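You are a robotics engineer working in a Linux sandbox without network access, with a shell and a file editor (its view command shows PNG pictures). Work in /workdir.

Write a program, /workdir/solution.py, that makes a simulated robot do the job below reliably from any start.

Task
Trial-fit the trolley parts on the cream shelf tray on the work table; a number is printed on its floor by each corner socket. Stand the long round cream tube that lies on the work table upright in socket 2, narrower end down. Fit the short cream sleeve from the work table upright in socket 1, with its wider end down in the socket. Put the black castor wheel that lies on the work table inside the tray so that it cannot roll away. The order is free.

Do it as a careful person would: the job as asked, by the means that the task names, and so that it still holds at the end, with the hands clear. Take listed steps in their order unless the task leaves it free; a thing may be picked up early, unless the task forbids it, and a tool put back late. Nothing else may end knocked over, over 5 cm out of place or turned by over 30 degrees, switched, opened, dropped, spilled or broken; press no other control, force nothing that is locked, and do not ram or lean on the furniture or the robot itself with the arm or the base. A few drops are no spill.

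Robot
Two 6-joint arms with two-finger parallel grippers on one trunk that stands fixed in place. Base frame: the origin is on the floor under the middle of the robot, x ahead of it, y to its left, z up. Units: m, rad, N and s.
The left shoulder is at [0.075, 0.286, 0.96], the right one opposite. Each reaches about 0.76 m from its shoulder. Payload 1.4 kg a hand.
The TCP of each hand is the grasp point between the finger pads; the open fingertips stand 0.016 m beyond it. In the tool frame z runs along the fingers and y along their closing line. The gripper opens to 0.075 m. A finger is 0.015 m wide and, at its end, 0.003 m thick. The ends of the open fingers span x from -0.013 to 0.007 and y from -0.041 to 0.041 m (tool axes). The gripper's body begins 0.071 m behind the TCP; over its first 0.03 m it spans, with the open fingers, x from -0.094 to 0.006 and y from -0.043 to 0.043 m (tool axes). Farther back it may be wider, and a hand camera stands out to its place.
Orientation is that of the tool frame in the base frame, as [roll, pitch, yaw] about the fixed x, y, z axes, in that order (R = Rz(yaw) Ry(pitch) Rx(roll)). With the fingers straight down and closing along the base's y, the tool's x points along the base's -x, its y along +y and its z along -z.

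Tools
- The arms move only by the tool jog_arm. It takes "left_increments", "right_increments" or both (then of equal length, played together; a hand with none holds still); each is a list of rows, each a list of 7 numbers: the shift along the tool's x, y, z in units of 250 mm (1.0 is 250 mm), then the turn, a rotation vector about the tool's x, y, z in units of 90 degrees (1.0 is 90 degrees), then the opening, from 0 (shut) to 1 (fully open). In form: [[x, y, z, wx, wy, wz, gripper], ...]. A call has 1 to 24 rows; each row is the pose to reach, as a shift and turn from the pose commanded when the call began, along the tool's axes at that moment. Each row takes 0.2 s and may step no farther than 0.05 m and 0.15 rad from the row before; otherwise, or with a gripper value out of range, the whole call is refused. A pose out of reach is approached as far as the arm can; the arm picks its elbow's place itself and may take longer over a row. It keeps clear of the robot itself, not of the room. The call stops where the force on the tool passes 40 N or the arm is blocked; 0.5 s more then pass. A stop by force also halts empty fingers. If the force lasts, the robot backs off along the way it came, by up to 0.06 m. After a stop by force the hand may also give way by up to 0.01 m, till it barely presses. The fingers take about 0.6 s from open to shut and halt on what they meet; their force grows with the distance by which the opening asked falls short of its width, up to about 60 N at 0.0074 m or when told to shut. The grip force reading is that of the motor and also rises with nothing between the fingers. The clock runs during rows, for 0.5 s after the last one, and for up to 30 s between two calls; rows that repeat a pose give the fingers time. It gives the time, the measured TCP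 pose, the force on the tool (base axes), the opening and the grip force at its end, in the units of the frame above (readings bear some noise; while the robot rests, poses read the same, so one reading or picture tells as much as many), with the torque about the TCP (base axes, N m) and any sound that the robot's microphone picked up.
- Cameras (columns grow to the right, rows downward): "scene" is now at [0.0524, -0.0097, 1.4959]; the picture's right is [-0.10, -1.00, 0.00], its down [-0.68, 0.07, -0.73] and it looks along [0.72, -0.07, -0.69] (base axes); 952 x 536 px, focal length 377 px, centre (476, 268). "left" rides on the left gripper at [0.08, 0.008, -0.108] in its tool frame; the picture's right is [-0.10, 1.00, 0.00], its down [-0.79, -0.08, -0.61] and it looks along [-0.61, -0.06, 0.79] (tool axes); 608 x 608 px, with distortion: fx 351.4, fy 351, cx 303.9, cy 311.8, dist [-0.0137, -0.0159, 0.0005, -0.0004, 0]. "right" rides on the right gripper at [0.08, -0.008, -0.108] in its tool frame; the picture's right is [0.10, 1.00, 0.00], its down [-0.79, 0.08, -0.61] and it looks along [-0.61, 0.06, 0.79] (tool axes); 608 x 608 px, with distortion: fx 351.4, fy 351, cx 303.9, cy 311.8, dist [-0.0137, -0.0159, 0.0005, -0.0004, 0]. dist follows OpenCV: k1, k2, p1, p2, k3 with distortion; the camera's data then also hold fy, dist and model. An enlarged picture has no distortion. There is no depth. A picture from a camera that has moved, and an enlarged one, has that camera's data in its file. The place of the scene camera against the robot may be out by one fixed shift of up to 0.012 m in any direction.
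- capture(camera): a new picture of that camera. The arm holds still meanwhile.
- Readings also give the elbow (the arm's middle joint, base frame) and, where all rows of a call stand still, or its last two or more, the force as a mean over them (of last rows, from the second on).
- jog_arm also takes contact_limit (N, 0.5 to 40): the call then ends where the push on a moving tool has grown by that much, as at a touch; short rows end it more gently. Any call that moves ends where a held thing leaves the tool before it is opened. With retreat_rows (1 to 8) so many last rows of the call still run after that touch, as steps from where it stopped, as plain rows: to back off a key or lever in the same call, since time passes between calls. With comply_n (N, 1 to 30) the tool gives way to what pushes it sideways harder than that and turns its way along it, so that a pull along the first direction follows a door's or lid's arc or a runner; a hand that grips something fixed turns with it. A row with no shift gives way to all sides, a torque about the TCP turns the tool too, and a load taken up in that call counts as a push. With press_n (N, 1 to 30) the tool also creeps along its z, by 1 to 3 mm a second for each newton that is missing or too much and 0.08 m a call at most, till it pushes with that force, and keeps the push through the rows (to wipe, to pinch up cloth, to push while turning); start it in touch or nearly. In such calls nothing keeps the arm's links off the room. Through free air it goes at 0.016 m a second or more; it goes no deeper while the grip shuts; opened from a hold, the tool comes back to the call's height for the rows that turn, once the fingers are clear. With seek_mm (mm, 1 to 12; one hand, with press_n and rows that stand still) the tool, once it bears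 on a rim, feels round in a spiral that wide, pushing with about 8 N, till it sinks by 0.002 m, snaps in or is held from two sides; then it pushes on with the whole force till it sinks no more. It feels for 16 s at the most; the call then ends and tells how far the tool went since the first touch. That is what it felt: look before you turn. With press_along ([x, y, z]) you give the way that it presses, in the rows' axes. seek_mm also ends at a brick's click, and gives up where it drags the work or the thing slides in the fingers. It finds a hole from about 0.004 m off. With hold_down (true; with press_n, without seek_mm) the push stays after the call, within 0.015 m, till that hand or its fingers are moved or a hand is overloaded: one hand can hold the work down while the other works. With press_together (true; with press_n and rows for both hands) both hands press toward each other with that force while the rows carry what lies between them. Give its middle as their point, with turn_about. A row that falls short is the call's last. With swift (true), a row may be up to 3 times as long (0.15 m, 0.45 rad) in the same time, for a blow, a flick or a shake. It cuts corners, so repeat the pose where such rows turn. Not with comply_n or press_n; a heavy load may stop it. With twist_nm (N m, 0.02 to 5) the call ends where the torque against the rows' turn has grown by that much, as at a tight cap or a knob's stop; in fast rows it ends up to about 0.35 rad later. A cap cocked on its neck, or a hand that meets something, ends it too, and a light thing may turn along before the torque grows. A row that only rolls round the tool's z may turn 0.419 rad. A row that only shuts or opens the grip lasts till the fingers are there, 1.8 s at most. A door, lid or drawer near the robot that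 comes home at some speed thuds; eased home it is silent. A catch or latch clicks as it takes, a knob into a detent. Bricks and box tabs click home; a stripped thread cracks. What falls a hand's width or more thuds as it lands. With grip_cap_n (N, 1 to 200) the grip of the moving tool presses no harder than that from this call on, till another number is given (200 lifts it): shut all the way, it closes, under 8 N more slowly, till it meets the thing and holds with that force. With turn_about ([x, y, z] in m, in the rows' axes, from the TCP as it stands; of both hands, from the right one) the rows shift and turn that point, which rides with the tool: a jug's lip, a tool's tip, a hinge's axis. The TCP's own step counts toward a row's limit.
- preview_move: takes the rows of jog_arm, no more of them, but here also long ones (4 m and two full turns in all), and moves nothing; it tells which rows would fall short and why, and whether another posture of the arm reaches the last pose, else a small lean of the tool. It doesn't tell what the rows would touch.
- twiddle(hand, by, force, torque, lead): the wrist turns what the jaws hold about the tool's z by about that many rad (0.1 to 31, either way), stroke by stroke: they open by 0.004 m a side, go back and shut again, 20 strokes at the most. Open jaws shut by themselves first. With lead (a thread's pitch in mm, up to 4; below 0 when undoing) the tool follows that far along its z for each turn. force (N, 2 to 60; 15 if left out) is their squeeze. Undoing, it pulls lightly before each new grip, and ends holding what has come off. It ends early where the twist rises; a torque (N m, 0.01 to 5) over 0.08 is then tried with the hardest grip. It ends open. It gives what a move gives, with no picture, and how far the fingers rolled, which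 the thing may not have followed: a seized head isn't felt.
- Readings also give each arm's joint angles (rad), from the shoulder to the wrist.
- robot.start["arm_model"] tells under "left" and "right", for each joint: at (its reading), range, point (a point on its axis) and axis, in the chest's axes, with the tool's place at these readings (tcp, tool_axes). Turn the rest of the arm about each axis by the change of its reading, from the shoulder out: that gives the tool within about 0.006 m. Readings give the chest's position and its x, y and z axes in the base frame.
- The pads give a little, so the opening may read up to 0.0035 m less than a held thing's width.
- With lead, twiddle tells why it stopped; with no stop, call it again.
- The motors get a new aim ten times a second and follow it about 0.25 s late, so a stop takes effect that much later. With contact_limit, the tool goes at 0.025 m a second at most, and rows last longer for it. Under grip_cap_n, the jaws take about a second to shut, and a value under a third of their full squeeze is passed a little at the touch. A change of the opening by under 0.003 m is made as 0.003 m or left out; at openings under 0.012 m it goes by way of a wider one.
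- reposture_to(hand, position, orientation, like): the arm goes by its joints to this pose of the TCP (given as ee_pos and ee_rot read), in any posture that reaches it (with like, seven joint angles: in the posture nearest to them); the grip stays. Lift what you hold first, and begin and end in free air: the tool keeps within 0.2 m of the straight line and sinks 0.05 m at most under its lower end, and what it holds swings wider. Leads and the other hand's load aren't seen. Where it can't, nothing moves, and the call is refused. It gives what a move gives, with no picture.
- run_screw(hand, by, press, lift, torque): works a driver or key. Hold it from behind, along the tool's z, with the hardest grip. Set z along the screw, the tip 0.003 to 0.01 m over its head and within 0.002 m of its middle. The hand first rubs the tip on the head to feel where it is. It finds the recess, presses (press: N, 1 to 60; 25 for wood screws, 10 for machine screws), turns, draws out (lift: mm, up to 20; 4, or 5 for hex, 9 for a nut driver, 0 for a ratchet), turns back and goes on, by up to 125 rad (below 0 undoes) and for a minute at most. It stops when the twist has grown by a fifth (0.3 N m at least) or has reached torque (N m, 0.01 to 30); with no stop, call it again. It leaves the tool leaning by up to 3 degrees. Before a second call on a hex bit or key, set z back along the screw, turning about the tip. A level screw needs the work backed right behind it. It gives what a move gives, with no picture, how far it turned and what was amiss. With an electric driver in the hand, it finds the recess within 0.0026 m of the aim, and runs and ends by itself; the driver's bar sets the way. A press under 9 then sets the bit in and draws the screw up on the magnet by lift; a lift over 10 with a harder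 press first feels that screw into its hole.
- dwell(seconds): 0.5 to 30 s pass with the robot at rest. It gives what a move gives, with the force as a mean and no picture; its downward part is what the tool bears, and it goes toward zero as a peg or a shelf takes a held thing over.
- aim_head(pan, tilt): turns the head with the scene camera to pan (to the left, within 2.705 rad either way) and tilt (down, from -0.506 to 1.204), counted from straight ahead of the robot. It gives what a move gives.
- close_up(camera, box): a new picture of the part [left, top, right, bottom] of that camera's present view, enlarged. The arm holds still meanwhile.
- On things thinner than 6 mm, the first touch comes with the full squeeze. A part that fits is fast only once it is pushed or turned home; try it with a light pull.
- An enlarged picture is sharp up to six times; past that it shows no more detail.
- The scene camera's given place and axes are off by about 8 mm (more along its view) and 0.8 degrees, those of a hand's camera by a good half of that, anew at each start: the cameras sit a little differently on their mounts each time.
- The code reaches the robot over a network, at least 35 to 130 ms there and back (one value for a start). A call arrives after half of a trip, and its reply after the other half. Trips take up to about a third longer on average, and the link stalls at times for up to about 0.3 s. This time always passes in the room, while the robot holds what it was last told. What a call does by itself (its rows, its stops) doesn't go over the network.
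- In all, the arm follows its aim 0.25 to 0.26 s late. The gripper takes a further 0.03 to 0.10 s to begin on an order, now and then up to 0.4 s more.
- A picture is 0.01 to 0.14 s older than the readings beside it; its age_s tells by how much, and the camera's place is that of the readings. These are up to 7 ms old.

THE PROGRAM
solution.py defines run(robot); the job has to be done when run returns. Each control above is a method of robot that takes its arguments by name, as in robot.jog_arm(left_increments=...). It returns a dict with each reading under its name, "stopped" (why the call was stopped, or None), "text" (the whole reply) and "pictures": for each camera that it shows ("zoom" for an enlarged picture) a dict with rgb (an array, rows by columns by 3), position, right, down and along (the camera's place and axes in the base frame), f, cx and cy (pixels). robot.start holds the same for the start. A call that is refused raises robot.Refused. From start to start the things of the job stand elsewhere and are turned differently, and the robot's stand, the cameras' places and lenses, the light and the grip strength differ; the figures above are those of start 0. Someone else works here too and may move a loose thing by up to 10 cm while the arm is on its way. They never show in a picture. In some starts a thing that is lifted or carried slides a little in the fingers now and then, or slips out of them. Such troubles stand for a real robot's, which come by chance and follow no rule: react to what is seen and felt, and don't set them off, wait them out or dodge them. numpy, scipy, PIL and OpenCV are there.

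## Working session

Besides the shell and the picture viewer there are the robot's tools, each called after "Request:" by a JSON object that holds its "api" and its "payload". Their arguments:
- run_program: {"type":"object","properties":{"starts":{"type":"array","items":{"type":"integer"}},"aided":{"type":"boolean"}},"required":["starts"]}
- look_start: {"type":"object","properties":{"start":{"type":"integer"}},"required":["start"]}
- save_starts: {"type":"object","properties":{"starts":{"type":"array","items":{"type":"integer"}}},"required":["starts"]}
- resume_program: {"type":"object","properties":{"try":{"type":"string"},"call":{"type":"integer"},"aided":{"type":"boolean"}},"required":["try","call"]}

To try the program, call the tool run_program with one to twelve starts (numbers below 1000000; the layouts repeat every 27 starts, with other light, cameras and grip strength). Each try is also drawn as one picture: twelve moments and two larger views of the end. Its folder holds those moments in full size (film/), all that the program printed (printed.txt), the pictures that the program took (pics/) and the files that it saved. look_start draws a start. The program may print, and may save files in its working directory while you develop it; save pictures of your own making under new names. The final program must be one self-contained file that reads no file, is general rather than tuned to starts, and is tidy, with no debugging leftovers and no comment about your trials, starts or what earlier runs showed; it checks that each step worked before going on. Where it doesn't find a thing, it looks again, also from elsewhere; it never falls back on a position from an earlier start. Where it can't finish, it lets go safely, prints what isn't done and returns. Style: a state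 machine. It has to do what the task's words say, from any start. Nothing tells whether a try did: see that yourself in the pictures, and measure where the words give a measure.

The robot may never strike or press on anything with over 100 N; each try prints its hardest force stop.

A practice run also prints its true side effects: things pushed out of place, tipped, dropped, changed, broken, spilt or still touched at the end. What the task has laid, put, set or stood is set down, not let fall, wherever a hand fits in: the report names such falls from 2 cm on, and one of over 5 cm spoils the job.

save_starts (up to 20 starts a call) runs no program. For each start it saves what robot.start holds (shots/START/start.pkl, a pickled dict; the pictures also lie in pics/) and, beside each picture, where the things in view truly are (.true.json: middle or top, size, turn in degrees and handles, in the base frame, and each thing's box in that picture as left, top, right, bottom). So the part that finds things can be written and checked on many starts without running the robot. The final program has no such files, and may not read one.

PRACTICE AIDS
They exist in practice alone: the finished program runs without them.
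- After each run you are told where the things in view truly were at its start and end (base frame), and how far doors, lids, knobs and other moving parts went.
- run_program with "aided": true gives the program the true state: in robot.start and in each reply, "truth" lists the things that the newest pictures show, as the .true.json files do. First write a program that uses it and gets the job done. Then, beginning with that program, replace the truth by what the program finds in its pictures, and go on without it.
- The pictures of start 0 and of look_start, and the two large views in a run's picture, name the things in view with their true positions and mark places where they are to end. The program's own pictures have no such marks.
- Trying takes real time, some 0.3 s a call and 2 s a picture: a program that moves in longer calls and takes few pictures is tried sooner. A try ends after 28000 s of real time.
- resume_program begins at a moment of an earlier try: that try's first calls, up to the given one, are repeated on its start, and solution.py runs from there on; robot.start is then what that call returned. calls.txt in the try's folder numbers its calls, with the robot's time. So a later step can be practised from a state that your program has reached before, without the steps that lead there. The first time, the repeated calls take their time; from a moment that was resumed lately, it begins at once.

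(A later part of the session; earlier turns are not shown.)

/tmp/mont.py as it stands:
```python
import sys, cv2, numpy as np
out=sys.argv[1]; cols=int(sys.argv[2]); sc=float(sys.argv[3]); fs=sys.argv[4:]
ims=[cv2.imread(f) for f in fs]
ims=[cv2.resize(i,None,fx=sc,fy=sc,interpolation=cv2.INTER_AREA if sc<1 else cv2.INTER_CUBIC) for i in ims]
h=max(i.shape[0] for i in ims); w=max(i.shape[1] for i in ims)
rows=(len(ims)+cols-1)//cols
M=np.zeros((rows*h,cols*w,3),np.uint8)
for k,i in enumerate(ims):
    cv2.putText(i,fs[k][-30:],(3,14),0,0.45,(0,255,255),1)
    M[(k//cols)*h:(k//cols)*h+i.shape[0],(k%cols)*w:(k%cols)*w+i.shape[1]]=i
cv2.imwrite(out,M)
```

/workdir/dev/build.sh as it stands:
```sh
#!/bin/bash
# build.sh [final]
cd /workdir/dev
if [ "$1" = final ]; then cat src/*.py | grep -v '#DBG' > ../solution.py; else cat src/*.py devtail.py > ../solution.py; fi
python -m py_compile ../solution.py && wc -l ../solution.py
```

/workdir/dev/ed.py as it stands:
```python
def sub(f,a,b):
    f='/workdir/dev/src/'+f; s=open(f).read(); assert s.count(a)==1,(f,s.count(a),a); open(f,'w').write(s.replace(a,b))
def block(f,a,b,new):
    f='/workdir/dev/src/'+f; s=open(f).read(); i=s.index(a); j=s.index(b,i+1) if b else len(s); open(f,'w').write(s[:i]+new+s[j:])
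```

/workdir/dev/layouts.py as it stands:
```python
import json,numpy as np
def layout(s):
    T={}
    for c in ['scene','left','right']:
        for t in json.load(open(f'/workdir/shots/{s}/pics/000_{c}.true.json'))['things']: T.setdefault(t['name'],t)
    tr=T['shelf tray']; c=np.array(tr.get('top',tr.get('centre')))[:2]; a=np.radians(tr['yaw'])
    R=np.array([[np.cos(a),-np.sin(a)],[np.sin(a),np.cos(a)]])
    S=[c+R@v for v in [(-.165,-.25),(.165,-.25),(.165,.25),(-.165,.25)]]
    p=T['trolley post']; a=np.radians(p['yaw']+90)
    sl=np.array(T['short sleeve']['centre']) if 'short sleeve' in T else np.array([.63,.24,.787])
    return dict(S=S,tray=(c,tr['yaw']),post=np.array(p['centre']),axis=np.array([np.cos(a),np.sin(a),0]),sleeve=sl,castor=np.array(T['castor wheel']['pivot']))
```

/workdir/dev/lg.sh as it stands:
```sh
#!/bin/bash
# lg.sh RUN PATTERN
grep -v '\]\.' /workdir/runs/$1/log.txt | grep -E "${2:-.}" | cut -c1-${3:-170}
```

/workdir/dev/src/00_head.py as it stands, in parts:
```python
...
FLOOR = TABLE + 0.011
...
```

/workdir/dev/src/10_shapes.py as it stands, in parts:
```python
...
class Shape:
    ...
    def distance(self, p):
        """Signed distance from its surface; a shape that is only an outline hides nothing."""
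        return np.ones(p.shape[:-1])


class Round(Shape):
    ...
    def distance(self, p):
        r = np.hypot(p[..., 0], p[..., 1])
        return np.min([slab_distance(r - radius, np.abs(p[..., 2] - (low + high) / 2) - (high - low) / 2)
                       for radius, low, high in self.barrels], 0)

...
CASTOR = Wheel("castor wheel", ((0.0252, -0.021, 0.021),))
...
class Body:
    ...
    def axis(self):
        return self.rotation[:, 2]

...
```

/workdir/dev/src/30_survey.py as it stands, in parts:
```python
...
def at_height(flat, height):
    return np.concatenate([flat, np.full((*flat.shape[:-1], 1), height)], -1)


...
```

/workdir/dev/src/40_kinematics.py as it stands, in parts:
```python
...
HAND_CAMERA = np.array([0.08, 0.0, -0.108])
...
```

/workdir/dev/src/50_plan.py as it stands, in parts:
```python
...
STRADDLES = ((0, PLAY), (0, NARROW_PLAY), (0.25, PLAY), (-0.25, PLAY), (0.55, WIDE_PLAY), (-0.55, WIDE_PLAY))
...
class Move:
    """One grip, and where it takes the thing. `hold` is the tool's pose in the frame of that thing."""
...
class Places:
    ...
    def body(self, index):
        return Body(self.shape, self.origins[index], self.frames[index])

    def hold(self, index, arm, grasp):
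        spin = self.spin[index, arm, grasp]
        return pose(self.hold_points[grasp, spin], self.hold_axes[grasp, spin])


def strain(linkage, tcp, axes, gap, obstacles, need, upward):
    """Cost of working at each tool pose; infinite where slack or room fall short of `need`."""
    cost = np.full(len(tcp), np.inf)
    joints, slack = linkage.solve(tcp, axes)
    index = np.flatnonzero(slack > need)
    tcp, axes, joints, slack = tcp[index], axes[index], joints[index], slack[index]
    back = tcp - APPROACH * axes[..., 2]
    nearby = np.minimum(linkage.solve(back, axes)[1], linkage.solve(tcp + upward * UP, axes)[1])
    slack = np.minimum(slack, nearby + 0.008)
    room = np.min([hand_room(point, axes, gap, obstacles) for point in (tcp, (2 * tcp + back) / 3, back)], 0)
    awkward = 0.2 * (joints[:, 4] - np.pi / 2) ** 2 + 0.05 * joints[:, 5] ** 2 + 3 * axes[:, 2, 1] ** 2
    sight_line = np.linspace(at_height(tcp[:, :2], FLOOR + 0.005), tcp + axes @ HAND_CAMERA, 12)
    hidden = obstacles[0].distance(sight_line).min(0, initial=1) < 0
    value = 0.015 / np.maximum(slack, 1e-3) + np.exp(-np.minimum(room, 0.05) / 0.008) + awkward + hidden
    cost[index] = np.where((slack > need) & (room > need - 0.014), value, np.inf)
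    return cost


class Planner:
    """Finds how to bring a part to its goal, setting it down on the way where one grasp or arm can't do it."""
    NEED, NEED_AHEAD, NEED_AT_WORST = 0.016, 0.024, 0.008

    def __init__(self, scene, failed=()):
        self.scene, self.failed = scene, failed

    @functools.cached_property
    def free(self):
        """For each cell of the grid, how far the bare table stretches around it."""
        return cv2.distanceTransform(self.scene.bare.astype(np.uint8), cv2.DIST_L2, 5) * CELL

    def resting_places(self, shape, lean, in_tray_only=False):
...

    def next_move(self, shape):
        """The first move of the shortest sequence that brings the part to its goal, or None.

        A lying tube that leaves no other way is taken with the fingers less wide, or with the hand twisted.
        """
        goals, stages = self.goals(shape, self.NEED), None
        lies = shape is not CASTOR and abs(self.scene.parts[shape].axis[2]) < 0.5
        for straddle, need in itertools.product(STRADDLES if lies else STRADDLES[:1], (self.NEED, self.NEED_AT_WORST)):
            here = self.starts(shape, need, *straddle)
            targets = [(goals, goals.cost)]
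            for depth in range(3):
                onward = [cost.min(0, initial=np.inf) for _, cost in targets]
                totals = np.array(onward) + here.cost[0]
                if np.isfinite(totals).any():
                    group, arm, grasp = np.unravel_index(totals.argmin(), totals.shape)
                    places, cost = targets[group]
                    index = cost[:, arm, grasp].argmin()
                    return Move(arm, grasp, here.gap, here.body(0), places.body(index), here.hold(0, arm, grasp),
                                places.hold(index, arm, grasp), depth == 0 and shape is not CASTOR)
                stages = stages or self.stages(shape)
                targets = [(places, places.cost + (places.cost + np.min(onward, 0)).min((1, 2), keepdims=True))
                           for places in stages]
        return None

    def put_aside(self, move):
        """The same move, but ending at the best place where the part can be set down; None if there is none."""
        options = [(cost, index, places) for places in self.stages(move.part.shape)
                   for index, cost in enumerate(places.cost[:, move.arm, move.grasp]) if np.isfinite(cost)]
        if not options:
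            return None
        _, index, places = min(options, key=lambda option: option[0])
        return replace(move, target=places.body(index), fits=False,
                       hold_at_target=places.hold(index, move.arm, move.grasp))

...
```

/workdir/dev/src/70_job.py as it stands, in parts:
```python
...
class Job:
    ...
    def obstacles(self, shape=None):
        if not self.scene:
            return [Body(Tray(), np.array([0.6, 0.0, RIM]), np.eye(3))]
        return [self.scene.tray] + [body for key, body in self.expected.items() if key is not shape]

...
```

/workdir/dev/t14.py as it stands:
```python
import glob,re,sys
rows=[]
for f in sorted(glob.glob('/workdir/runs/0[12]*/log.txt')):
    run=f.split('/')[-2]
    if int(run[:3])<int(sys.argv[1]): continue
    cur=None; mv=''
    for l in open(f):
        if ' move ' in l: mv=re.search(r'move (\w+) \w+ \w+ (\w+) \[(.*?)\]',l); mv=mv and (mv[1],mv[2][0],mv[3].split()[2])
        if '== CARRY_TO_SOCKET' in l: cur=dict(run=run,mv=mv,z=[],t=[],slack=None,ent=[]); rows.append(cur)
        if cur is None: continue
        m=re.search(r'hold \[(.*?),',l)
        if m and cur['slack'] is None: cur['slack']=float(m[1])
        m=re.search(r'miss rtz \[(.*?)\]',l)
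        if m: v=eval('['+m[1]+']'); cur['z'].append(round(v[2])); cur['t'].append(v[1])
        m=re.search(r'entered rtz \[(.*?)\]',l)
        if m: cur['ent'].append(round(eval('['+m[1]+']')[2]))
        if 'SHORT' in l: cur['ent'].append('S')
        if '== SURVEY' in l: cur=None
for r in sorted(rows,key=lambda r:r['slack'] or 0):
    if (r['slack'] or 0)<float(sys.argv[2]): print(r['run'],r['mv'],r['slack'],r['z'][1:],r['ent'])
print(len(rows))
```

Request:
{"api": "run_program", "payload": {"starts": [134,108,114,7,10,13,24,71], "aided": true}}

```text
start 134: the program ran to its end; ended at 775 s after 435 calls; force stops 0; side effects: none; picture: runs/029_start134/film.png
truly, at the start (base frame, m): trolley post middle [0.452, -0.271, 0.777], turned -124.0 degrees; shelf tray socket number 2 top [0.797, 0.207, 0.785], turned 78.0 degrees; castor middle [0.296, -0.285, 0.768], turned 140.0 degrees; shelf tray top [0.518, 0.098, 0.771], turned 78.0 degrees; short sleeve middle [0.243, 0.399, 0.787], turned 135.0 degrees; shelf tray socket number 1 top [0.728, -0.116, 0.785], turned 78.0 degrees; castor wheel middle [0.273, -0.302, 0.799], turned to 57.9 degrees (shut 0.0, open 360.0); castor wheel middle [0.263, -0.309, 0.778], turned to 58.6 degrees (shut 0.0, open 360.0); castor swivel middle [0.274, -0.3, 0.784], turned to -8.3 degrees (shut 0.0, open 360.0); shelf tray middle [0.518, 0.098, 0.783], turned 78.0 degrees
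truly, at the end (base frame, m): trolley post middle [0.785, 0.231, 0.955], turned 94.0 degrees; shelf tray socket number 2 top [0.785, 0.231, 0.785], turned 85.0 degrees; castor middle [0.401, 0.077, 0.792], turned 168.0 degrees; shelf tray top [0.522, 0.089, 0.771], turned 85.0 degrees; short sleeve middle [0.756, -0.097, 0.811], turned -71.0 degrees; shelf tray socket number 1 top [0.756, -0.097, 0.785], turned 85.0 degrees
truly, parts that move: castor wheel turns from 0 (shut) to 360 (open) degrees: 57.9 at the start, 57.9 to 58.6 on the way, 58.6 at the end; castor swivel turns from 0 (shut) to 360 (open) degrees: -8.3 at the start, -8.3 to -8.2 on the way, -8.2 at the end; castor wheel turns from 0 (shut) to 360 (open) degrees: 57.9 at the start, 57.9 to 58.7 on the way, 58.7 at the end; castor wheel turns from 0 (shut) to 360 (open) degrees: 57.9 at the start, 57.9 to 58.7 on the way, 58.7 at the end; castor wheel turns from 0 (shut) to 360 (open) degrees: 57.9 at the start, 57.9 to 58.7 on the way, 58.7 at the end; castor wheel turns from 0 (shut) to 360 (open) degrees: 58.7 at the start, 57.9 to 58.7 on the way, 57.9 at the end; castor wheel turns from 0 (shut) to 360 (open) degrees: 58.7 at the start, 57.9 to 58.7 on the way, 57.9 at the end; castor wheel turns from 0 (shut) to 360 (open) degrees: 58.7 at the start, 57.9 to 58.7 on the way, 57.9 at the end
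set_down: the long tube left the fingers
pick: the long tube left the fingers
pick: the long tube isn't where it was seen
All three parts are in place.

start 108: the program ran to its end; ended at 375 s after 226 calls; force stops 0; side effects: none; picture: runs/029_start108/film.png
truly, at the start (base frame, m): trolley post middle [0.652, -0.371, 0.777], turned -124.0 degrees; shelf tray socket number 2 top [0.468, -0.212, 0.785], turned -90.0 degrees; castor middle [0.496, -0.385, 0.768], turned 140.0 degrees; shelf tray top [0.718, -0.047, 0.771], turned -90.0 degrees; short sleeve middle [0.629, 0.238, 0.787], turned 75.0 degrees; shelf tray socket number 1 top [0.468, 0.118, 0.785], turned -90.0 degrees; castor wheel middle [0.473, -0.402, 0.799], turned to 57.9 degrees (shut 0.0, open 360.0); castor wheel middle [0.463, -0.409, 0.778], turned to 58.6 degrees (shut 0.0, open 360.0); castor swivel middle [0.474, -0.4, 0.784], turned to -8.3 degrees (shut 0.0, open 360.0)
truly, at the end (base frame, m): trolley post middle [0.469, -0.212, 0.955], turned -4.0 degrees; shelf tray socket number 2 top [0.469, -0.212, 0.785], turned -90.0 degrees; castor middle [0.627, -0.094, 0.792], turned 128.0 degrees; shelf tray top [0.719, -0.047, 0.771], turned -90.0 degrees; short sleeve middle [0.469, 0.118, 0.811], turned 49.0 degrees; shelf tray socket number 1 top [0.469, 0.118, 0.785], turned -90.0 degrees
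truly, parts that move: castor wheel turns from 0 (shut) to 360 (open) degrees: 57.9 at the start, 57.9 to 58.6 on the way, 57.9 at the end; castor swivel turns from 0 (shut) to 360 (open) degrees: -8.3 at the start, -8.9 to -8.3 on the way, -8.8 at the end; castor wheel turns from 0 (shut) to 360 (open) degrees: 57.8 at the start, 57.8 to 57.9 on the way, 57.9 at the end; castor wheel turns from 0 (shut) to 360 (open) degrees: 58.9 at the start, 58.9 to 62.4 on the way, 62.4 at the end; castor wheel turns from 0 (shut) to 360 (open) degrees: 58.9 at the start, 58.9 to 62.4 on the way, 62.4 at the end; castor wheel turns from 0 (shut) to 360 (open) degrees: 58.9 at the start, 58.9 to 62.4 on the way, 62.4 at the end; castor wheel turns from 0 (shut) to 360 (open) degrees: 58.9 at the start, 55.4 to 58.9 on the way, 55.4 at the end; castor wheel turns from 0 (shut) to 360 (open) degrees: 58.9 at the start, 51.7 to 58.9 on the way, 51.7 at the end
pick: the long tube left the fingers
All three parts are in place.

start 114: the program ran to its end; ended at 330 s after 196 calls; force stops 0; side effects: none; picture: runs/029_start114/film.png
truly, at the start (base frame, m): trolley post middle [0.652, -0.321, 0.777], turned -124.0 degrees; shelf tray socket number 2 top [0.525, -0.095, 0.785], turned -87.0 degrees; castor middle [0.496, -0.335, 0.768], turned 140.0 degrees; shelf tray top [0.764, 0.085, 0.771], turned -87.0 degrees; castor wheel middle [0.473, -0.352, 0.799], turned to 57.9 degrees (shut 0.0, open 360.0); castor wheel middle [0.463, -0.359, 0.778], turned to 58.6 degrees (shut 0.0, open 360.0); castor swivel middle [0.474, -0.35, 0.784], turned to -8.3 degrees (shut 0.0, open 360.0)
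truly, at the end (base frame, m): trolley post middle [0.528, -0.095, 0.955], turned 28.0 degrees; shelf tray socket number 2 top [0.528, -0.095, 0.785], turned -87.0 degrees; castor middle [0.653, 0.019, 0.792], turned 145.0 degrees; shelf tray top [0.769, 0.083, 0.771], turned -87.0 degrees; short sleeve middle [0.511, 0.235, 0.811], turned 61.0 degrees; shelf tray socket number 1 top [0.511, 0.235, 0.785], turned -87.0 degrees
truly, parts that move: castor wheel turns from 0 (shut) to 360 (open) degrees: 57.9 at the start, 57.9 to 58.6 on the way, 58.6 at the end; castor swivel turns from 0 (shut) to 360 (open) degrees: -8.3 at the start, -8.3 to -8.3 on the way, -8.3 at the end; castor wheel turns from 0 (shut) to 360 (open) degrees: 58 at the start, 58 to 58.7 on the way, 58.7 at the end; castor wheel turns from 0 (shut) to 360 (open) degrees: 58 at the start, 58 to 58.3 on the way, 58.3 at the end; castor wheel turns from 0 (shut) to 360 (open) degrees: 58 at the start, 58 to 58.3 on the way, 58.3 at the end; castor wheel turns from 0 (shut) to 360 (open) degrees: 58 at the start, 58 to 58.3 on the way, 58.3 at the end; castor wheel turns from 0 (shut) to 360 (open) degrees: 58 at the start, 58 to 58.3 on the way, 58.3 at the end; castor wheel turns from 0 (shut) to 360 (open) degrees: 58 at the start, 58 to 58.3 on the way, 58.3 at the end
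All three parts are in place.

start 7: the program ran to its end; ended at 1173 s after 649 calls; force stops 0; side effects: none; picture: runs/029_start7/film.png
truly, at the start (base frame, m): trolley post middle [0.452, -0.471, 0.777], turned -124.0 degrees; shelf tray socket number 2 top [0.8, 0.175, 0.785], turned 91.0 degrees; castor middle [0.296, -0.485, 0.768], turned 140.0 degrees; shelf tray top [0.553, 0.005, 0.771], turned 91.0 degrees; short sleeve middle [0.449, 0.259, 0.787], turned 3.0 degrees; shelf tray socket number 1 top [0.806, -0.155, 0.785], turned 91.0 degrees; castor wheel middle [0.273, -0.502, 0.799], turned to 57.9 degrees (shut 0.0, open 360.0); castor swivel middle [0.274, -0.5, 0.784], turned to -8.3 degrees (shut 0.0, open 360.0); castor wheel middle [0.262, -0.509, 0.778], turned to 58.6 degrees (shut 0.0, open 360.0); shelf tray middle [0.553, 0.005, 0.783], turned 91.0 degrees
truly, at the end (base frame, m): trolley post middle [0.786, 0.185, 0.955], turned 49.0 degrees; shelf tray socket number 2 top [0.786, 0.185, 0.785], turned 93.0 degrees; castor middle [0.458, -0.006, 0.792], turned 149.0 degrees; shelf tray top [0.544, 0.008, 0.771], turned 93.0 degrees; short sleeve middle [0.802, -0.145, 0.811], turned -44.0 degrees; shelf tray socket number 1 top [0.802, -0.145, 0.785], turned 93.0 degrees
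truly, parts that move: castor wheel turns from 0 (shut) to 360 (open) degrees: 57.9 at the start, 57.9 to 58.6 on the way, 57.9 at the end; castor swivel turns from 0 (shut) to 360 (open) degrees: -8.3 at the start, -8.3 to -8.2 on the way, -8.2 at the end; castor wheel turns from 0 (shut) to 360 (open) degrees: 59 at the start, 57.9 to 59 on the way, 57.9 at the end; castor wheel turns from 0 (shut) to 360 (open) degrees: 58.8 at the start, 57.9 to 58.8 on the way, 57.9 at the end; castor wheel turns from 0 (shut) to 360 (open) degrees: 58.8 at the start, 57.9 to 58.8 on the way, 57.9 at the end; castor wheel turns from 0 (shut) to 360 (open) degrees: 58.8 at the start, 57.9 to 58.8 on the way, 57.9 at the end; castor wheel turns from 0 (shut) to 360 (open) degrees: 58.8 at the start, 57.9 to 58.8 on the way, 57.9 at the end; castor wheel turns from 0 (shut) to 360 (open) degrees: 58.8 at the start, 57.9 to 58.8 on the way, 57.9 at the end
pick: the short sleeve isn't where it was seen
pick: the short sleeve isn't where it was seen
pick: the short sleeve isn't where it was seen
pick: the short sleeve isn't where it was seen
pick: the short sleeve isn't where it was seen
pick: the long tube isn't where it was seen
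pick: the short sleeve isn't where it was seen
pick: the hand doesn't get to the short sleeve
pick: the short sleeve isn't where it was seen
pick: the short sleeve isn't where it was seen
pick: the hand doesn't get to the short sleeve
pick: the hand doesn't get to the short sleeve
All three parts are in place.

start 10: the program ran to its end; ended at 471 s after 285 calls; force stops 0; side effects: none; picture: runs/029_start10/film.png
truly, at the start (base frame, m): trolley post middle [0.452, -0.471, 0.777], turned -124.0 degrees; shelf tray socket number 2 top [0.435, 0.237, 0.785], turned 175.0 degrees; castor middle [0.296, -0.485, 0.768], turned 140.0 degrees; shelf tray top [0.579, -0.026, 0.771], turned 175.0 degrees; short sleeve middle [0.393, 0.332, 0.787], turned 88.0 degrees; castor wheel middle [0.273, -0.502, 0.799], turned to 57.9 degrees (shut 0.0, open 360.0); shelf tray middle [0.579, -0.026, 0.783], turned 175.0 degrees; castor swivel middle [0.274, -0.5, 0.784], turned to -8.3 degrees (shut 0.0, open 360.0); castor wheel middle [0.262, -0.509, 0.778], turned to 58.6 degrees (shut 0.0, open 360.0)
truly, at the end (base frame, m): trolley post middle [0.433, 0.242, 0.955], turned 28.0 degrees; shelf tray socket number 2 top [0.433, 0.242, 0.785], turned 176.0 degrees; castor middle [0.583, -0.154, 0.792], turned 129.0 degrees; shelf tray top [0.58, -0.019, 0.771], turned 176.0 degrees; short sleeve middle [0.763, 0.218, 0.811], turned 119.0 degrees; shelf tray socket number 1 top [0.763, 0.218, 0.785], turned 176.0 degrees
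truly, parts that move: castor wheel turns from 0 (shut) to 360 (open) degrees: 57.9 at the start, 57.9 to 58.6 on the way, 57.9 at the end; castor swivel turns from 0 (shut) to 360 (open) degrees: -8.3 at the start, -8.3 to -8.2 on the way, -8.2 at the end; castor wheel turns from 0 (shut) to 360 (open) degrees: 58.8 at the start, 58 to 58.8 on the way, 58 at the end; castor wheel turns from 0 (shut) to 360 (open) degrees: 58.3 at the start, 58 to 58.3 on the way, 58 at the end; castor wheel turns from 0 (shut) to 360 (open) degrees: 58.3 at the start, 58 to 58.3 on the way, 58 at the end; castor wheel turns from 0 (shut) to 360 (open) degrees: 58.3 at the start, 58 to 58.3 on the way, 58 at the end; castor wheel turns from 0 (shut) to 360 (open) degrees: 58.3 at the start, 58 to 58.3 on the way, 58 at the end; castor wheel turns from 0 (shut) to 360 (open) degrees: 58.3 at the start, 58 to 58.3 on the way, 58 at the end
All three parts are in place.

start 13: the program ran to its end; ended at 715 s after 398 calls; force stops 0; side effects: none; picture: runs/029_start13/film.png
truly, at the start (base frame, m): trolley post middle [0.402, -0.321, 0.777], turned -124.0 degrees; castor middle [0.246, -0.335, 0.768], turned 140.0 degrees; shelf tray top [0.555, 0.034, 0.771], turned 91.0 degrees; short sleeve middle [0.463, 0.339, 0.787], turned -26.0 degrees; shelf tray socket number 1 top [0.807, -0.129, 0.785], turned 91.0 degrees; castor wheel middle [0.223, -0.352, 0.799], turned to 57.9 degrees (shut 0.0, open 360.0); castor swivel middle [0.224, -0.35, 0.784], turned to -8.3 degrees (shut 0.0, open 360.0); castor wheel middle [0.213, -0.359, 0.778], turned to 58.6 degrees (shut 0.0, open 360.0); shelf tray middle [0.555, 0.034, 0.783], turned 91.0 degrees
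truly, at the end (base frame, m): trolley post middle [0.81, 0.183, 0.955], turned -35.0 degrees; shelf tray socket number 2 top [0.81, 0.183, 0.785], turned 89.0 degrees; castor middle [0.456, -0.066, 0.792], turned 73.0 degrees; shelf tray top [0.557, 0.023, 0.771], turned 89.0 degrees; short sleeve middle [0.803, -0.147, 0.811], turned -54.0 degrees; shelf tray socket number 1 top [0.803, -0.147, 0.785], turned 89.0 degrees
truly, parts that move: castor wheel turns from 0 (shut) to 360 (open) degrees: 57.9 at the start, 57.9 to 58.6 on the way, 57.9 at the end; castor swivel turns from 0 (shut) to 360 (open) degrees: -8.3 at the start, -8.3 to -8.2 on the way, -8.2 at the end; castor wheel turns from 0 (shut) to 360 (open) degrees: 58.7 at the start, 57.9 to 58.7 on the way, 57.9 at the end; castor wheel turns from 0 (shut) to 360 (open) degrees: 58.7 at the start, 57.9 to 58.7 on the way, 57.9 at the end; castor wheel turns from 0 (shut) to 360 (open) degrees: 58.7 at the start, 57.9 to 58.7 on the way, 57.9 at the end; castor wheel turns from 0 (shut) to 360 (open) degrees: 58.7 at the start, 57.9 to 58.7 on the way, 57.9 at the end; castor wheel turns from 0 (shut) to 360 (open) degrees: 58.7 at the start, 57.9 to 58.7 on the way, 57.9 at the end; castor wheel turns from 0 (shut) to 360 (open) degrees: 58.7 at the start, 57.9 to 58.7 on the way, 57.9 at the end
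pick: the long tube isn't where it was seen
pick: the long tube left the fingers
All three parts are in place.

start 24: the program ran to its end; ended at 432 s after 250 calls; force stops 0; side effects: none; picture: runs/029_start24/film.png
truly, at the start (base frame, m): trolley post middle [0.652, -0.013, 0.777], turned -79.0 degrees; castor middle [0.552, -0.133, 0.768], turned -175.0 degrees; shelf tray top [0.506, 0.363, 0.771], turned 125.0 degrees; short sleeve middle [0.158, 0.519, 0.787], turned 129.0 degrees; shelf tray socket number 1 top [0.805, 0.37, 0.785], turned 125.0 degrees; castor wheel middle [0.548, -0.162, 0.799], turned to 57.9 degrees (shut 0.0, open 360.0); castor wheel middle [0.545, -0.174, 0.778], turned to 58.6 degrees (shut 0.0, open 360.0); castor swivel middle [0.547, -0.159, 0.784], turned to -8.3 degrees (shut 0.0, open 360.0); shelf tray middle [0.506, 0.363, 0.783], turned 125.0 degrees
truly, at the end (base frame, m): trolley post middle [0.625, 0.635, 0.955], turned 53.0 degrees; shelf tray socket number 2 top [0.625, 0.635, 0.785], turned 123.0 degrees; castor middle [0.449, 0.248, 0.792], turned 159.0 degrees; shelf tray top [0.507, 0.359, 0.771], turned 123.0 degrees; short sleeve middle [0.807, 0.359, 0.811], turned 127.0 degrees; shelf tray socket number 1 top [0.807, 0.359, 0.785], turned 123.0 degrees
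truly, parts that move: castor wheel turns from 0 (shut) to 360 (open) degrees: 57.9 at the start, 57.9 to 58.6 on the way, 57.9 at the end; castor swivel turns from 0 (shut) to 360 (open) degrees: -8.3 at the start, -8.3 to -8.1 on the way, -8.1 at the end; castor wheel turns from 0 (shut) to 360 (open) degrees: 58.1 at the start, 57.9 to 58.1 on the way, 57.9 at the end; castor wheel turns from 0 (shut) to 360 (open) degrees: 58 at the start, 57.9 to 58 on the way, 57.9 at the end; castor wheel turns from 0 (shut) to 360 (open) degrees: 58 at the start, 57.9 to 58 on the way, 57.9 at the end; castor wheel turns from 0 (shut) to 360 (open) degrees: 58 at the start, 57.9 to 58 on the way, 57.9 at the end; castor wheel turns from 0 (shut) to 360 (open) degrees: 58 at the start, 57.9 to 58 on the way, 57.9 at the end; castor wheel turns from 0 (shut) to 360 (open) degrees: 58 at the start, 57.9 to 58 on the way, 57.9 at the end
All three parts are in place.

start 71: the program ran to its end; ended at 420 s after 247 calls; force stops 0; side effects: none; picture: runs/029_start71/film.png
truly, at the start (base frame, m): trolley post middle [0.452, -0.571, 0.777], turned -124.0 degrees; shelf tray socket number 2 top [0.431, 0.175, 0.785], turned 175.0 degrees; castor middle [0.296, -0.585, 0.768], turned 140.0 degrees; shelf tray top [0.574, -0.088, 0.771], turned 175.0 degrees; short sleeve middle [0.313, 0.173, 0.787], turned -44.0 degrees; shelf tray middle [0.574, -0.088, 0.783], turned 175.0 degrees; castor wheel middle [0.273, -0.602, 0.799], turned to 57.9 degrees (shut 0.0, open 360.0)
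truly, at the end (base frame, m): trolley post middle [0.426, 0.176, 0.955], turned 78.0 degrees; shelf tray socket number 2 top [0.426, 0.176, 0.785], turned 175.0 degrees; castor middle [0.571, -0.192, 0.792], turned 132.0 degrees; shelf tray top [0.57, -0.087, 0.771], turned 175.0 degrees; short sleeve middle [0.755, 0.149, 0.811], turned -9.0 degrees; shelf tray socket number 1 top [0.755, 0.149, 0.785], turned 175.0 degrees
truly, parts that move: castor wheel turns from 0 (shut) to 360 (open) degrees: 57.9 at the start, 57.9 to 57.9 on the way, 57.9 at the end; castor wheel turns from 0 (shut) to 360 (open) degrees: 57.9 at the start, 57.9 to 58.6 on the way, 57.9 at the end; castor swivel turns from 0 (shut) to 360 (open) degrees: -8.3 at the start, -8.3 to -7.7 on the way, -7.7 at the end; castor wheel turns from 0 (shut) to 360 (open) degrees: 57.8 at the start, 57.8 to 57.9 on the way, 57.9 at the end; castor wheel turns from 0 (shut) to 360 (open) degrees: 55.5 at the start, 55.5 to 57.9 on the way, 57.9 at the end; castor wheel turns from 0 (shut) to 360 (open) degrees: 55.5 at the start, 55.5 to 57.9 on the way, 57.9 at the end; castor wheel turns from 0 (shut) to 360 (open) degrees: 55.5 at the start, 55.5 to 57.9 on the way, 57.9 at the end; castor wheel turns from 0 (shut) to 360 (open) degrees: 55.5 at the start, 55.5 to 57.9 on the way, 57.9 at the end
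All three parts are in place.
```

```bash
cd /workdir; python dev/t14.py 29 100; dev/lg.sh 029_start7 'short sleeve \[|TROUBLE|move|sight|off' 130 | awk -F'[][]' '$2>=50 && $2<=200' | head -60
```

```text
029_start24 ('short', 'l', '0.94') 8.7 [22, 5, 14, 10, 8, 6] [-15]
029_start13 ('short', 'r', '0.94') 21.6 [21, 9, 8] [-16]
029_start10 ('short', 'l', '0.94') 27.0 [16, 11, 10, 5, 24, 9, 10, 10] [0, 0, -16]
029_start134 ('long', 'l', '1.22') 31.5 [20, 9, 6, 6] [-15, 'S']
029_start7 ('short', 'r', '0.94') 33.4 [18, 8] [-16]
029_start134 ('short', 'r', '0.94') 36.6 [18, 9, 9] [-16, 'S']
029_start13 ('long', 'l', '1.22') 36.9 [18, 9, 9, 10] [-16]
029_start24 ('long', 'l', '1.22') 38.6 [18, 9, 10] [-15]
029_start71 ('short', 'l', '0.94') 49.2 [22, 5, 11] [-17]
029_start108 ('long', 'r', '1.22') 58.0 [16, 8, 7, 10] [-15]
029_start7 ('long', 'l', '1.22') 89.4 [28, 10, 7, 8, 10, 9, 8] [-15]
029_start114 ('long', 'r', '1.15') 89.8 [19, 9] [-15]
029_start10 ('long', 'r', '1.22') 98.9 [22, 6, 12, 8, 9, 8, 10] [-15]
029_start71 ('long', 'r', '1.22') 99.6 [17, 9, 10] [-16]
16
[57]    short sleeve [436.1, 270.3, 787.6] q 0.7 lean 0.3 head 20.8 err [-12.9, 11.3, 0.6] 0  [-360.4, 411.2, -44.4]
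[57] move short sleeve SLIDE_TRAY right [0.05 0.01 0.61 0.   1.  ] [452.0, -12.9, 805.0] [0.0, 0.0, 0.0] False
[84]    short sleeve [436.2, 270.3, 787.5] q 0.71 lean 0.3 head 20.3 err [-12.8, 11.3, 0.5] 0  [-280.4, 436.3, -44.5]
[84] move short sleeve PICK right [0.05 0.01 0.94 0.2  1.  ] [716.4, -166.0, 785.0] [0.1, -0.3, -20.3] True
[89]   sight Round (0.83, [-14.5, -16.5, 0.2], [0.4, -2.9, -0.5])
[89]   off 0.08 [-7.8, -17.8, 1.1] [2.7, -2.0, -0.0]
[91]   sight Round (0.82, [1.3, -1.2, -4.3], [0.1, 2.4, -0.1])
[91]   off 0.08 [1.8, -2.7, -2.5] [-2.7, 1.3, 0.0]
[93]   sight Round (0.62, [-0.5, 3.4, -0.2], [-0.1, -1.1, 0.1])
[93]   off 0.035 [-1.2, 6.3, -1.0] [0.4, -0.2, 0.1]
[95]   sight Round (0.51, [-0.4, -16.5, -11.6], [0.7, 2.3, -1.0])
[95]   off 0.0 [-0.4, -16.5, -10.3] [-2.0, 0.1, -0.3]
[99]   sight Round (0.58, [-15.3, -16.2, -10.1], [0.4, -0.3, -0.5])
[99] TROUBLE the short sleeve isn't where it was seen
[115]    short sleeve [436.2, 270.4, 787.4] q 0.71 lean 0.3 head 22.1 err [-12.8, 11.4, 0.4] 0  [-280.3, 436.3, -44.6]
[115] move short sleeve PICK right [0.05 0.01 0.94 0.2  1.  ] [716.4, -166.0, 785.0] [0.1, -0.3, -22.1] True
[120]   sight Round (0.81, [-13.8, -16.9, -1.7], [2.3, 0.4, -3.1])
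[120]   off 0.08 [-16.5, -3.8, -0.3] [-1.4, -4.1, 0.6]
[122]   sight Round (0.82, [0.6, 0.4, -0.8], [-0.2, 0.2, 0.3])
[122]   off 0.08 [5.0, 1.2, -1.1] [-1.2, 0.8, 0.2]
[124]   sight Round (0.8, [0.0, -0.3, -1.5], [0.0, -2.1, -0.0])
[124]   off 0.035 [4.1, 0.1, -0.9] [2.0, -0.5, -0.2]
[126]   sight Round (0.46, [-10.9, 9.5, -10.7], [-0.9, -1.6, 1.2])
[126] TROUBLE the short sleeve isn't where it was seen
[142]    short sleeve [436.3, 270.4, 787.3] q 0.71 lean 0.3 head 23.3 err [-12.7, 11.4, 0.3] 0  [-280.3, 436.3, -44.7]
[142] move short sleeve PICK right [0.05 0.01 0.94 0.2  1.  ] [716.4, -166.0, 785.0] [0.1, -0.3, -23.3] True
[147]   sight Round (0.86, [-12.9, -17.0, -2.9], [1.7, 0.9, -2.3])
[147]   off 0.08 [-9.9, -6.4, 2.6] [-1.9, -2.7, 0.8]
[149]   sight Round (0.83, [0.2, -0.3, 0.5], [0.5, -0.2, -0.7])
[149]   off 0.08 [4.6, 1.8, 0.5] [-1.2, -0.5, 0.1]
[151]   sight Round (0.81, [0.4, -1.1, -2.1], [-0.2, -2.2, 0.4])
[151]   off 0.035 [3.1, 0.8, -4.2] [2.4, -0.3, 0.0]
[153]   sight Round (0.32, [-13.4, 17.8, -5.6], [-0.3, -1.4, 0.4])
[153] TROUBLE the short sleeve isn't where it was seen
[169]    short sleeve [436.1, 270.3, 787.6] q 0.7 lean 0.3 head 21.7 err [-12.9, 11.3, 0.6] 0  [-280.5, 436.2, -44.4]
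[169] move short sleeve PICK right [0.05 0.01 0.94 0.2  1.  ] [716.4, -166.0, 785.0] [0.1, -0.3, -21.7] True
[174]   sight Round (0.81, [-13.1, -17.9, -3.1], [1.8, -0.1, -2.4])
[174]   off 0.08 [-10.0, -9.2, 1.8] [-1.0, -3.1, 0.3]
[176]   sight Round (0.84, [-0.0, -1.7, 0.1], [0.3, 0.2, -0.4])
[176]   off 0.08 [5.2, -0.1, -0.8] [-1.3, -0.1, 0.3]
[178]   sight Round (0.75, [-0.3, 1.8, -0.5], [0.0, -2.2, -0.0])
[178]   off 0.035 [2.2, 2.2, -1.2] [1.7, -0.8, 0.2]
[180]   sight Round (0.4, [-5.5, -5.8, -19.9], [-0.8, -2.1, 1.1])
[180] TROUBLE the short sleeve isn't where it was seen
[196]    short sleeve [436.2, 270.3, 787.5] q 0.7 lean 0.3 head 19.3 err [-12.8, 11.3, 0.5] 0  [-280.4, 436.3, -44.5]
[196] move short sleeve PICK right [0.05 0.01 0.94 0.2  1.  ] [716.4, -166.0, 785.0] [0.0, -0.3, -19.3] True
```

```bash
cd /workdir; python /tmp/mont.py /tmp/m.png 4 0.42 runs/029_start7/snap/{089,093,095,099,124,126,153,180}_*; awk -F'[][]' '$2>=90 && $2<=99' runs/029_start7/log.txt | cut -c1-150;  dev/lg.sh 029_start7 'short sleeve \[|TROUBLE|move' 130 | awk -F'[][]' '$2>200' | grep -v -E 'sleeve \[436' | head -40
```

```text
[90].    jog 3 [18.7, -2.2, 5.1] miss [-0.4, 3.5, 4.3] [2.0, 2.7, 0.2]
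[91]   sight Round (0.82, [1.3, -1.2, -4.3], [0.1, 2.4, -0.1])
[91]   off 0.08 [1.8, -2.7, -2.5] [-2.7, 1.3, 0.0]
[92].    jog 5 [16.3, 29.1, -26.8] miss [2.2, -2.3, -1.7] [-4.5, -5.9, 0.3]
[93]   sight Round (0.62, [-0.5, 3.4, -0.2], [-0.1, -1.1, 0.1])
[93]   off 0.035 [-1.2, 6.3, -1.0] [0.4, -0.2, 0.1]
[94].    jog 4 [6.0, 28.2, -19.1] miss [-0.5, 1.4, 1.0] [-5.3, -7.1, 0.9]
[95]   sight Round (0.51, [-0.4, -16.5, -11.6], [0.7, 2.3, -1.0])
[95]   off 0.0 [-0.4, -16.5, -10.3] [-2.0, 0.1, -0.3]
[96].    jog 3 [11.7, -14.4, 5.8] miss [-2.1, 0.8, -4.0] [-7.9, -9.1, 1.0]
[97].    jog 2 [2.1, -0.8, 4.0] miss [-0.4, -0.8, -7.2] [0.5, 2.1, -0.6]
[98].    jog 2 [0.4, 0.8, 7.2] miss [-1.2, -2.3, -8.6] [-1.4, -1.2, -0.7]
[99]   sight Round (0.58, [-15.3, -16.2, -10.1], [0.4, -0.3, -0.5])
[99] TROUBLE the short sleeve isn't where it was seen
[99] == RECOVER
[209] TROUBLE the short sleeve isn't where it was seen
[225] move long tube PICK right [0.15 0.   2.09 0.2  0.  ] [285.0, 70.0, 788.5] [-0.0, -0.1, 33.7] False
[265] move long tube PICK left [0.15 0.   1.83 0.2  0.  ] [285.0, 245.0, 777.5] [-0.1, 0.2, 59.0] False
[269] TROUBLE the long tube isn't where it was seen
[297] move long tube PICK left [0.15 0.   2.09 0.2  0.  ] [320.0, 245.0, 777.5] [0.0, -0.0, 96.7] False
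[336] move long tube PICK left [0.06 0.   1.22 0.   1.  ] [709.4, 164.0, 785.0] [58.8, -75.5, -58.7] True
[397] move short sleeve PICK right [0.05 0.01 0.94 0.2  1.  ] [717.6, -167.1, 785.0] [0.0, -0.3, -18.6] True
[410] TROUBLE the short sleeve isn't where it was seen
[424] move short sleeve PICK right [0.05 0.01 0.94 0.2  1.  ] [717.6, -167.1, 785.0] [0.1, -0.3, -20.9] True
[440] TROUBLE the hand doesn't get to the short sleeve
[455] move short sleeve PICK right [0.05 0.01 0.94 0.2  1.  ] [717.6, -167.1, 785.0] [0.1, -0.3, -26.0] True
[473] TROUBLE the short sleeve isn't where it was seen
[487] move short sleeve PICK right [0.05 0.01 0.94 0.2  1.  ] [717.6, -167.1, 785.0] [0.1, -0.3, -21.8] True
[498] TROUBLE the short sleeve isn't where it was seen
[512] move short sleeve PICK right [0.05 0.01 0.94 0.2  1.  ] [717.6, -167.1, 785.0] [0.1, -0.3, -21.4] True
[530] TROUBLE the hand doesn't get to the short sleeve
[545] move short sleeve PICK right [0.05 0.01 0.94 0.2  1.  ] [717.6, -167.1, 785.0] [0.1, -0.2, -25.8] True
[563] TROUBLE the hand doesn't get to the short sleeve
[577] move short sleeve PICK right [0.05 0.01 0.94 0.2  1.  ] [717.6, -167.1, 785.0] [0.0, -0.3, -18.7] True
[627]    short sleeve [722.1, -165.8, 811.2] q 0.61 lean 0.4 head -17.1 err [-9.9, 13.2, 0.2] 0 DONE [-0.2, 0.1, -20.8]
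[649]    short sleeve [792.0, -130.9, 811.2] q 0.68 lean 0.5 head -16.0 err [-10.0, 14.1, 0.2] 0 DONE [-0.3, 0.1, -20.8]
```

View /tmp/m.png

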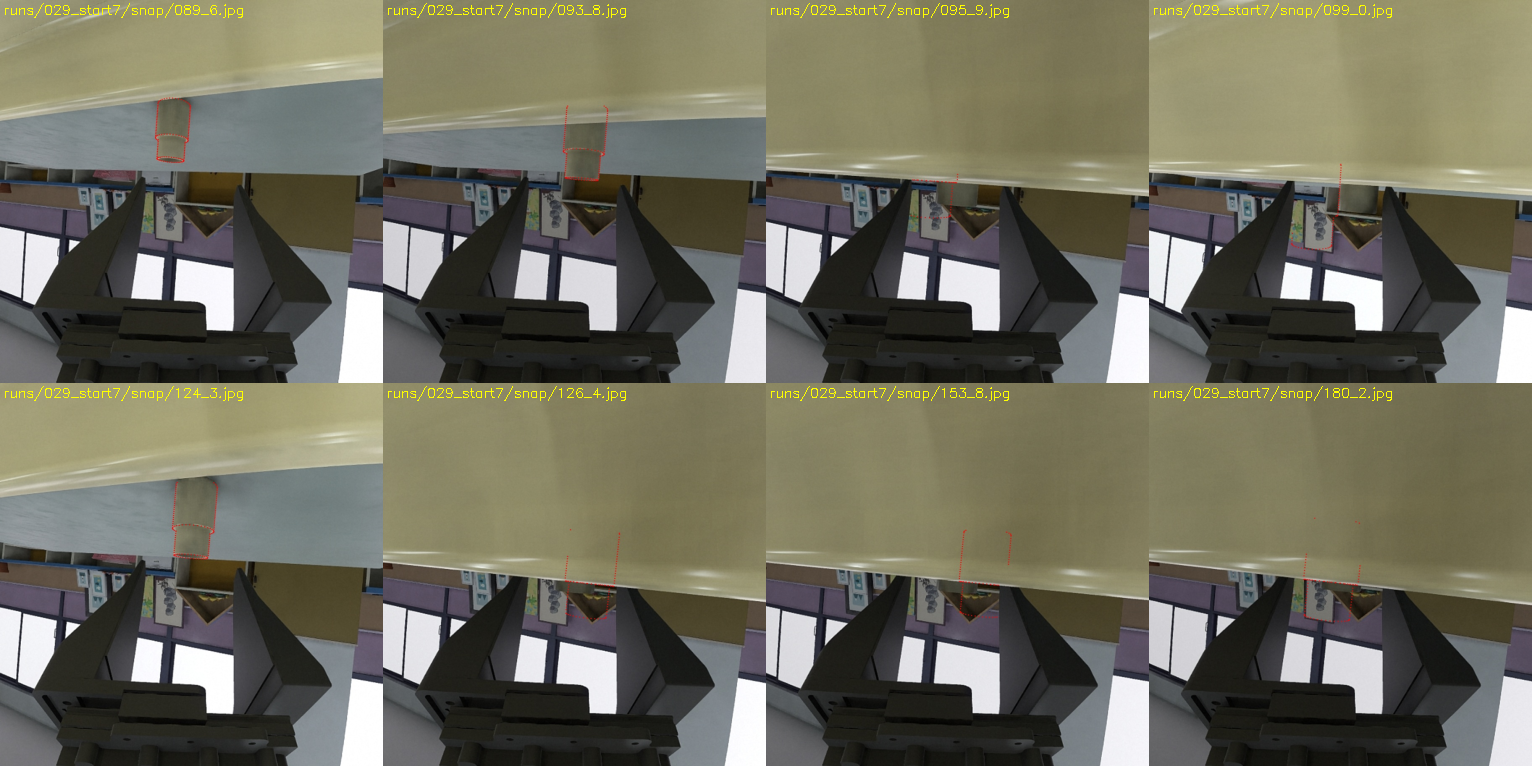

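```bash
cd /workdir/dev; (python t4.py $(seq 0 13) > /tmp/a0.txt & python t4.py $(seq 14 26) > /tmp/b0.txt; wait); cat > /tmp/e.py <<'E'
import sys; sys.path.insert(0,'/workdir/dev')
from ed import *
f='50_plan.py'
block(f,'    def next_move(self','    def put_aside(self','''    def targets(self, shape):
        """Where a move may end, each with the cost of getting to the goal from there in up to two more moves."""
        goals, stages = self.goals(shape, self.NEED), self.stages(shape)
        targets = [(goals, goals.cost)]
        for _ in range(2):
            onward = self.EXTRA_MOVE + np.min([cost.min(0, initial=np.inf) for _, cost in targets], 0)
            targets[1:] = [(places, places.cost + (places.cost + onward).min((1, 2), keepdims=True)) for places in stages]
        return targets

    def next_move(self, shape):
        """The first move of the easiest sequence that brings the part to its goal, or None.

        A lying tube that leaves no better way is taken with the fingers less wide, or with the hand twisted.
        """
        lies = shape is not CASTOR and abs(self.scene.parts[shape].axis[2]) < 0.5
        starts = [self.starts(shape, need, *straddle) for straddle in (STRADDLES if lies else STRADDLES[:1])
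                  for need in (self.NEED, self.NEED_AT_WORST)]
        targets = self.targets(shape)
        totals = np.array([[here.cost[0] + cost.min(0, initial=np.inf) + 3 * rank for _, cost in targets]
                           for rank, here in enumerate(starts)])
        if not np.isfinite(totals).any():
            return None
        rank, group, arm, grasp = np.unravel_index(totals.argmin(), totals.shape)
        here, (places, cost) = starts[rank], targets[group]
        index = cost[:, arm, grasp].argmin()
        return Move(arm, grasp, here.gap, here.body(0), places.body(index), here.hold(0, arm, grasp),
                    places.hold(index, arm, grasp), group == 0 and shape is not CASTOR)

''')
sub(f,'''    NEED, NEED_AHEAD, NEED_AT_WORST = 0.016, 0.024, 0.008
''','''    NEED, NEED_AHEAD, NEED_AT_WORST = 0.016, 0.024, 0.008
    EXTRA_MOVE = 2.0
''')
sub(f,'''    sight_line = np.linspace(at_height(tcp[:, :2], FLOOR + 0.005), tcp + axes @ HAND_CAMERA, 12)
    hidden = obstacles[0].distance(sight_line).min(0, initial=1) < 0
''','''    foot, eye = at_height(tcp[:, :2], FLOOR + 0.005), tcp + axes @ HAND_CAMERA
    hidden = sum(weight * (obstacles[0].distance(np.linspace(foot + share * (tcp - foot), eye, 16)).min(0, initial=1) < 0)
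                 for share, weight in views)
''')
sub(f,'''def strain(linkage, tcp, axes, gap, obstacles, need, upward):
    """Cost of working at each tool pose; infinite where slack or room fall short of `need`."""''','''def strain(linkage, tcp, axes, gap, obstacles, need, upward, views=()):
    """Cost of working at each tool pose; infinite where slack or room fall short of `need`.

    `views` gives heights, as shares of the way from the ground to the TCP, and what it costs if the tray hides them.
    """''')
E
echo; grep -n "strain(" src/*.py
```

```text
src/50_plan.py:69:            cost[arm][usable] = strain(linkage, tcp[usable], axes[usable], self.gap, obstacles, need, upward)
src/50_plan.py:84:def strain(linkage, tcp, axes, gap, obstacles, need, upward):
src/50_plan.py:245:            costs += [strain(linkage, tcp, axes, TRAY_GAP, obstacles, self.NEED_AHEAD, 0.06) for linkage in LINKAGES]
```

```bash
cd /workdir/dev; python - <<'E'
s=open('/tmp/e.py').read()
s=s[:s.index("sub(f,'''    sight_line")]
s+='''sub(f,"""    sight_line = np.linspace(at_height(tcp[:, :2], FLOOR + 0.005), tcp + axes @ HAND_CAMERA, 12)
    hidden = obstacles[0].distance(sight_line).min(0, initial=1) < 0
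""","""    to_ground, to_tcp = (obstacles[0].distance(np.linspace(point, tcp + axes @ HAND_CAMERA, 12)).min(0, initial=1)
                         for point in (at_height(tcp[:, :2], FLOOR + 0.005), tcp))
    hidden = (to_ground < 0) + 6 * np.clip(2 - to_tcp / 0.008, 0, 1)  # from the hand's camera, by the tray
""")
'''
exec(s)
E
./build.sh; (python t4.py $(seq 0 13) > /tmp/a.txt & python t4.py $(seq 14 26) > /tmp/b.txt; wait); diff <(cat /tmp/a0.txt /tmp/b0.txt | sed 's/ [0-9]*s$//; s/([0-9,]*)//g') <(cat /tmp/a.txt /tmp/b.txt | sed 's/ [0-9]*s$//; s/([0-9,]*)//g') | grep '^[<>]'; cat /tmp/a.txt /tmp/b.txt | awk '{print $NF}' | tr '\n' ' '
```

```text
1958 ../solution.py
< 4 ca:R0/45>[.6 . ]0T sh:L47/35 lo:R150/105>[ .39 -.24]-90 lo:R64/66
> 4 ca:R0/15>[ .36 -.1 ]0 ca:L0/30>[.56 .11]0T sh:L47/35 lo:R150/105>[ .39 -.24]-90 lo:R64/66
< 6 ca:R0/45>[.6  .04]0T sh:L47/45 lo:R150/120>[ .5  -.24]-90 lo:R64/66
< 7 ca:R0/15>[ .43 -.03]0T TRAY[-.1  . ]0L[.45 .18] sh:R47/54 lo:R150/120>[.25 .11]0T lo:L64/70 BACKL[.35 .18]
< 8 ca:R0/45>[ .6  -.03]0T sh:R47/45 TRAY[-.08  .  ]0L[.51 .11] lo:R64/70 BACKL[.43 .11]
> 6 ca:R0/30>[ .43 -.14]0 ca:L0/30>[.6  .14]0T sh:L47/45 lo:R150/120>[ .5  -.24]-90 lo:R64/66
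> 7 ca:R0/15>[ .43 -.03]0T TRAY[-.1  . ]0L[.45 .18] sh:L47/35>[.5  .07]0T sh:R47/54 lo:R150/120>[.25 .11]0T lo:L64/70 BACKL[.35 .18]
> 8 ca:R0/15>[ .32 -.14]0 ca:L0/30>[.64 .25]0T sh:R47/45 TRAY[-.08  .  ]0L[.51 .11] lo:R64/70 BACKL[.43 .11]
< 11 ca:R0/45>[.56 .04]0T sh:L47/35 lo:R150/120>[ .39 -.28]-90 lo:R64/66
> 11 ca:R0/15>[ .36 -.14]0 ca:L0/30>[.56 .07]0T sh:L47/35 lo:R150/120>[ .39 -.28]-90 lo:R64/66
< 24 ca:R0/45>[.43 .21]0T TRAY[-.04  .  ]-26L[.32 .45] sh:L47/35>[.29 .63]0 sh:L47/54 lo:R80/132>[ .39 -.14]60 lo:L64/66 BACKL[.34 .52]
> 24 ca:R0/30>[ .39 -.03]0 ca:L0/15>[.43 .25]0T TRAY[-.04  .  ]-26L[.32 .45] sh:L47/35>[.29 .63]0 sh:L47/54 lo:R80/132>[ .39 -.14]60 lo:L64/66 BACKL[.34 .52]
3s 5s 5s 9s 7s 4s 4s 8s 6s 6s 4s 7s 5s 8s 6s 4s 8s 6s 10s 7s 4s 4s 4s 3s 9s 4s 8s 
```

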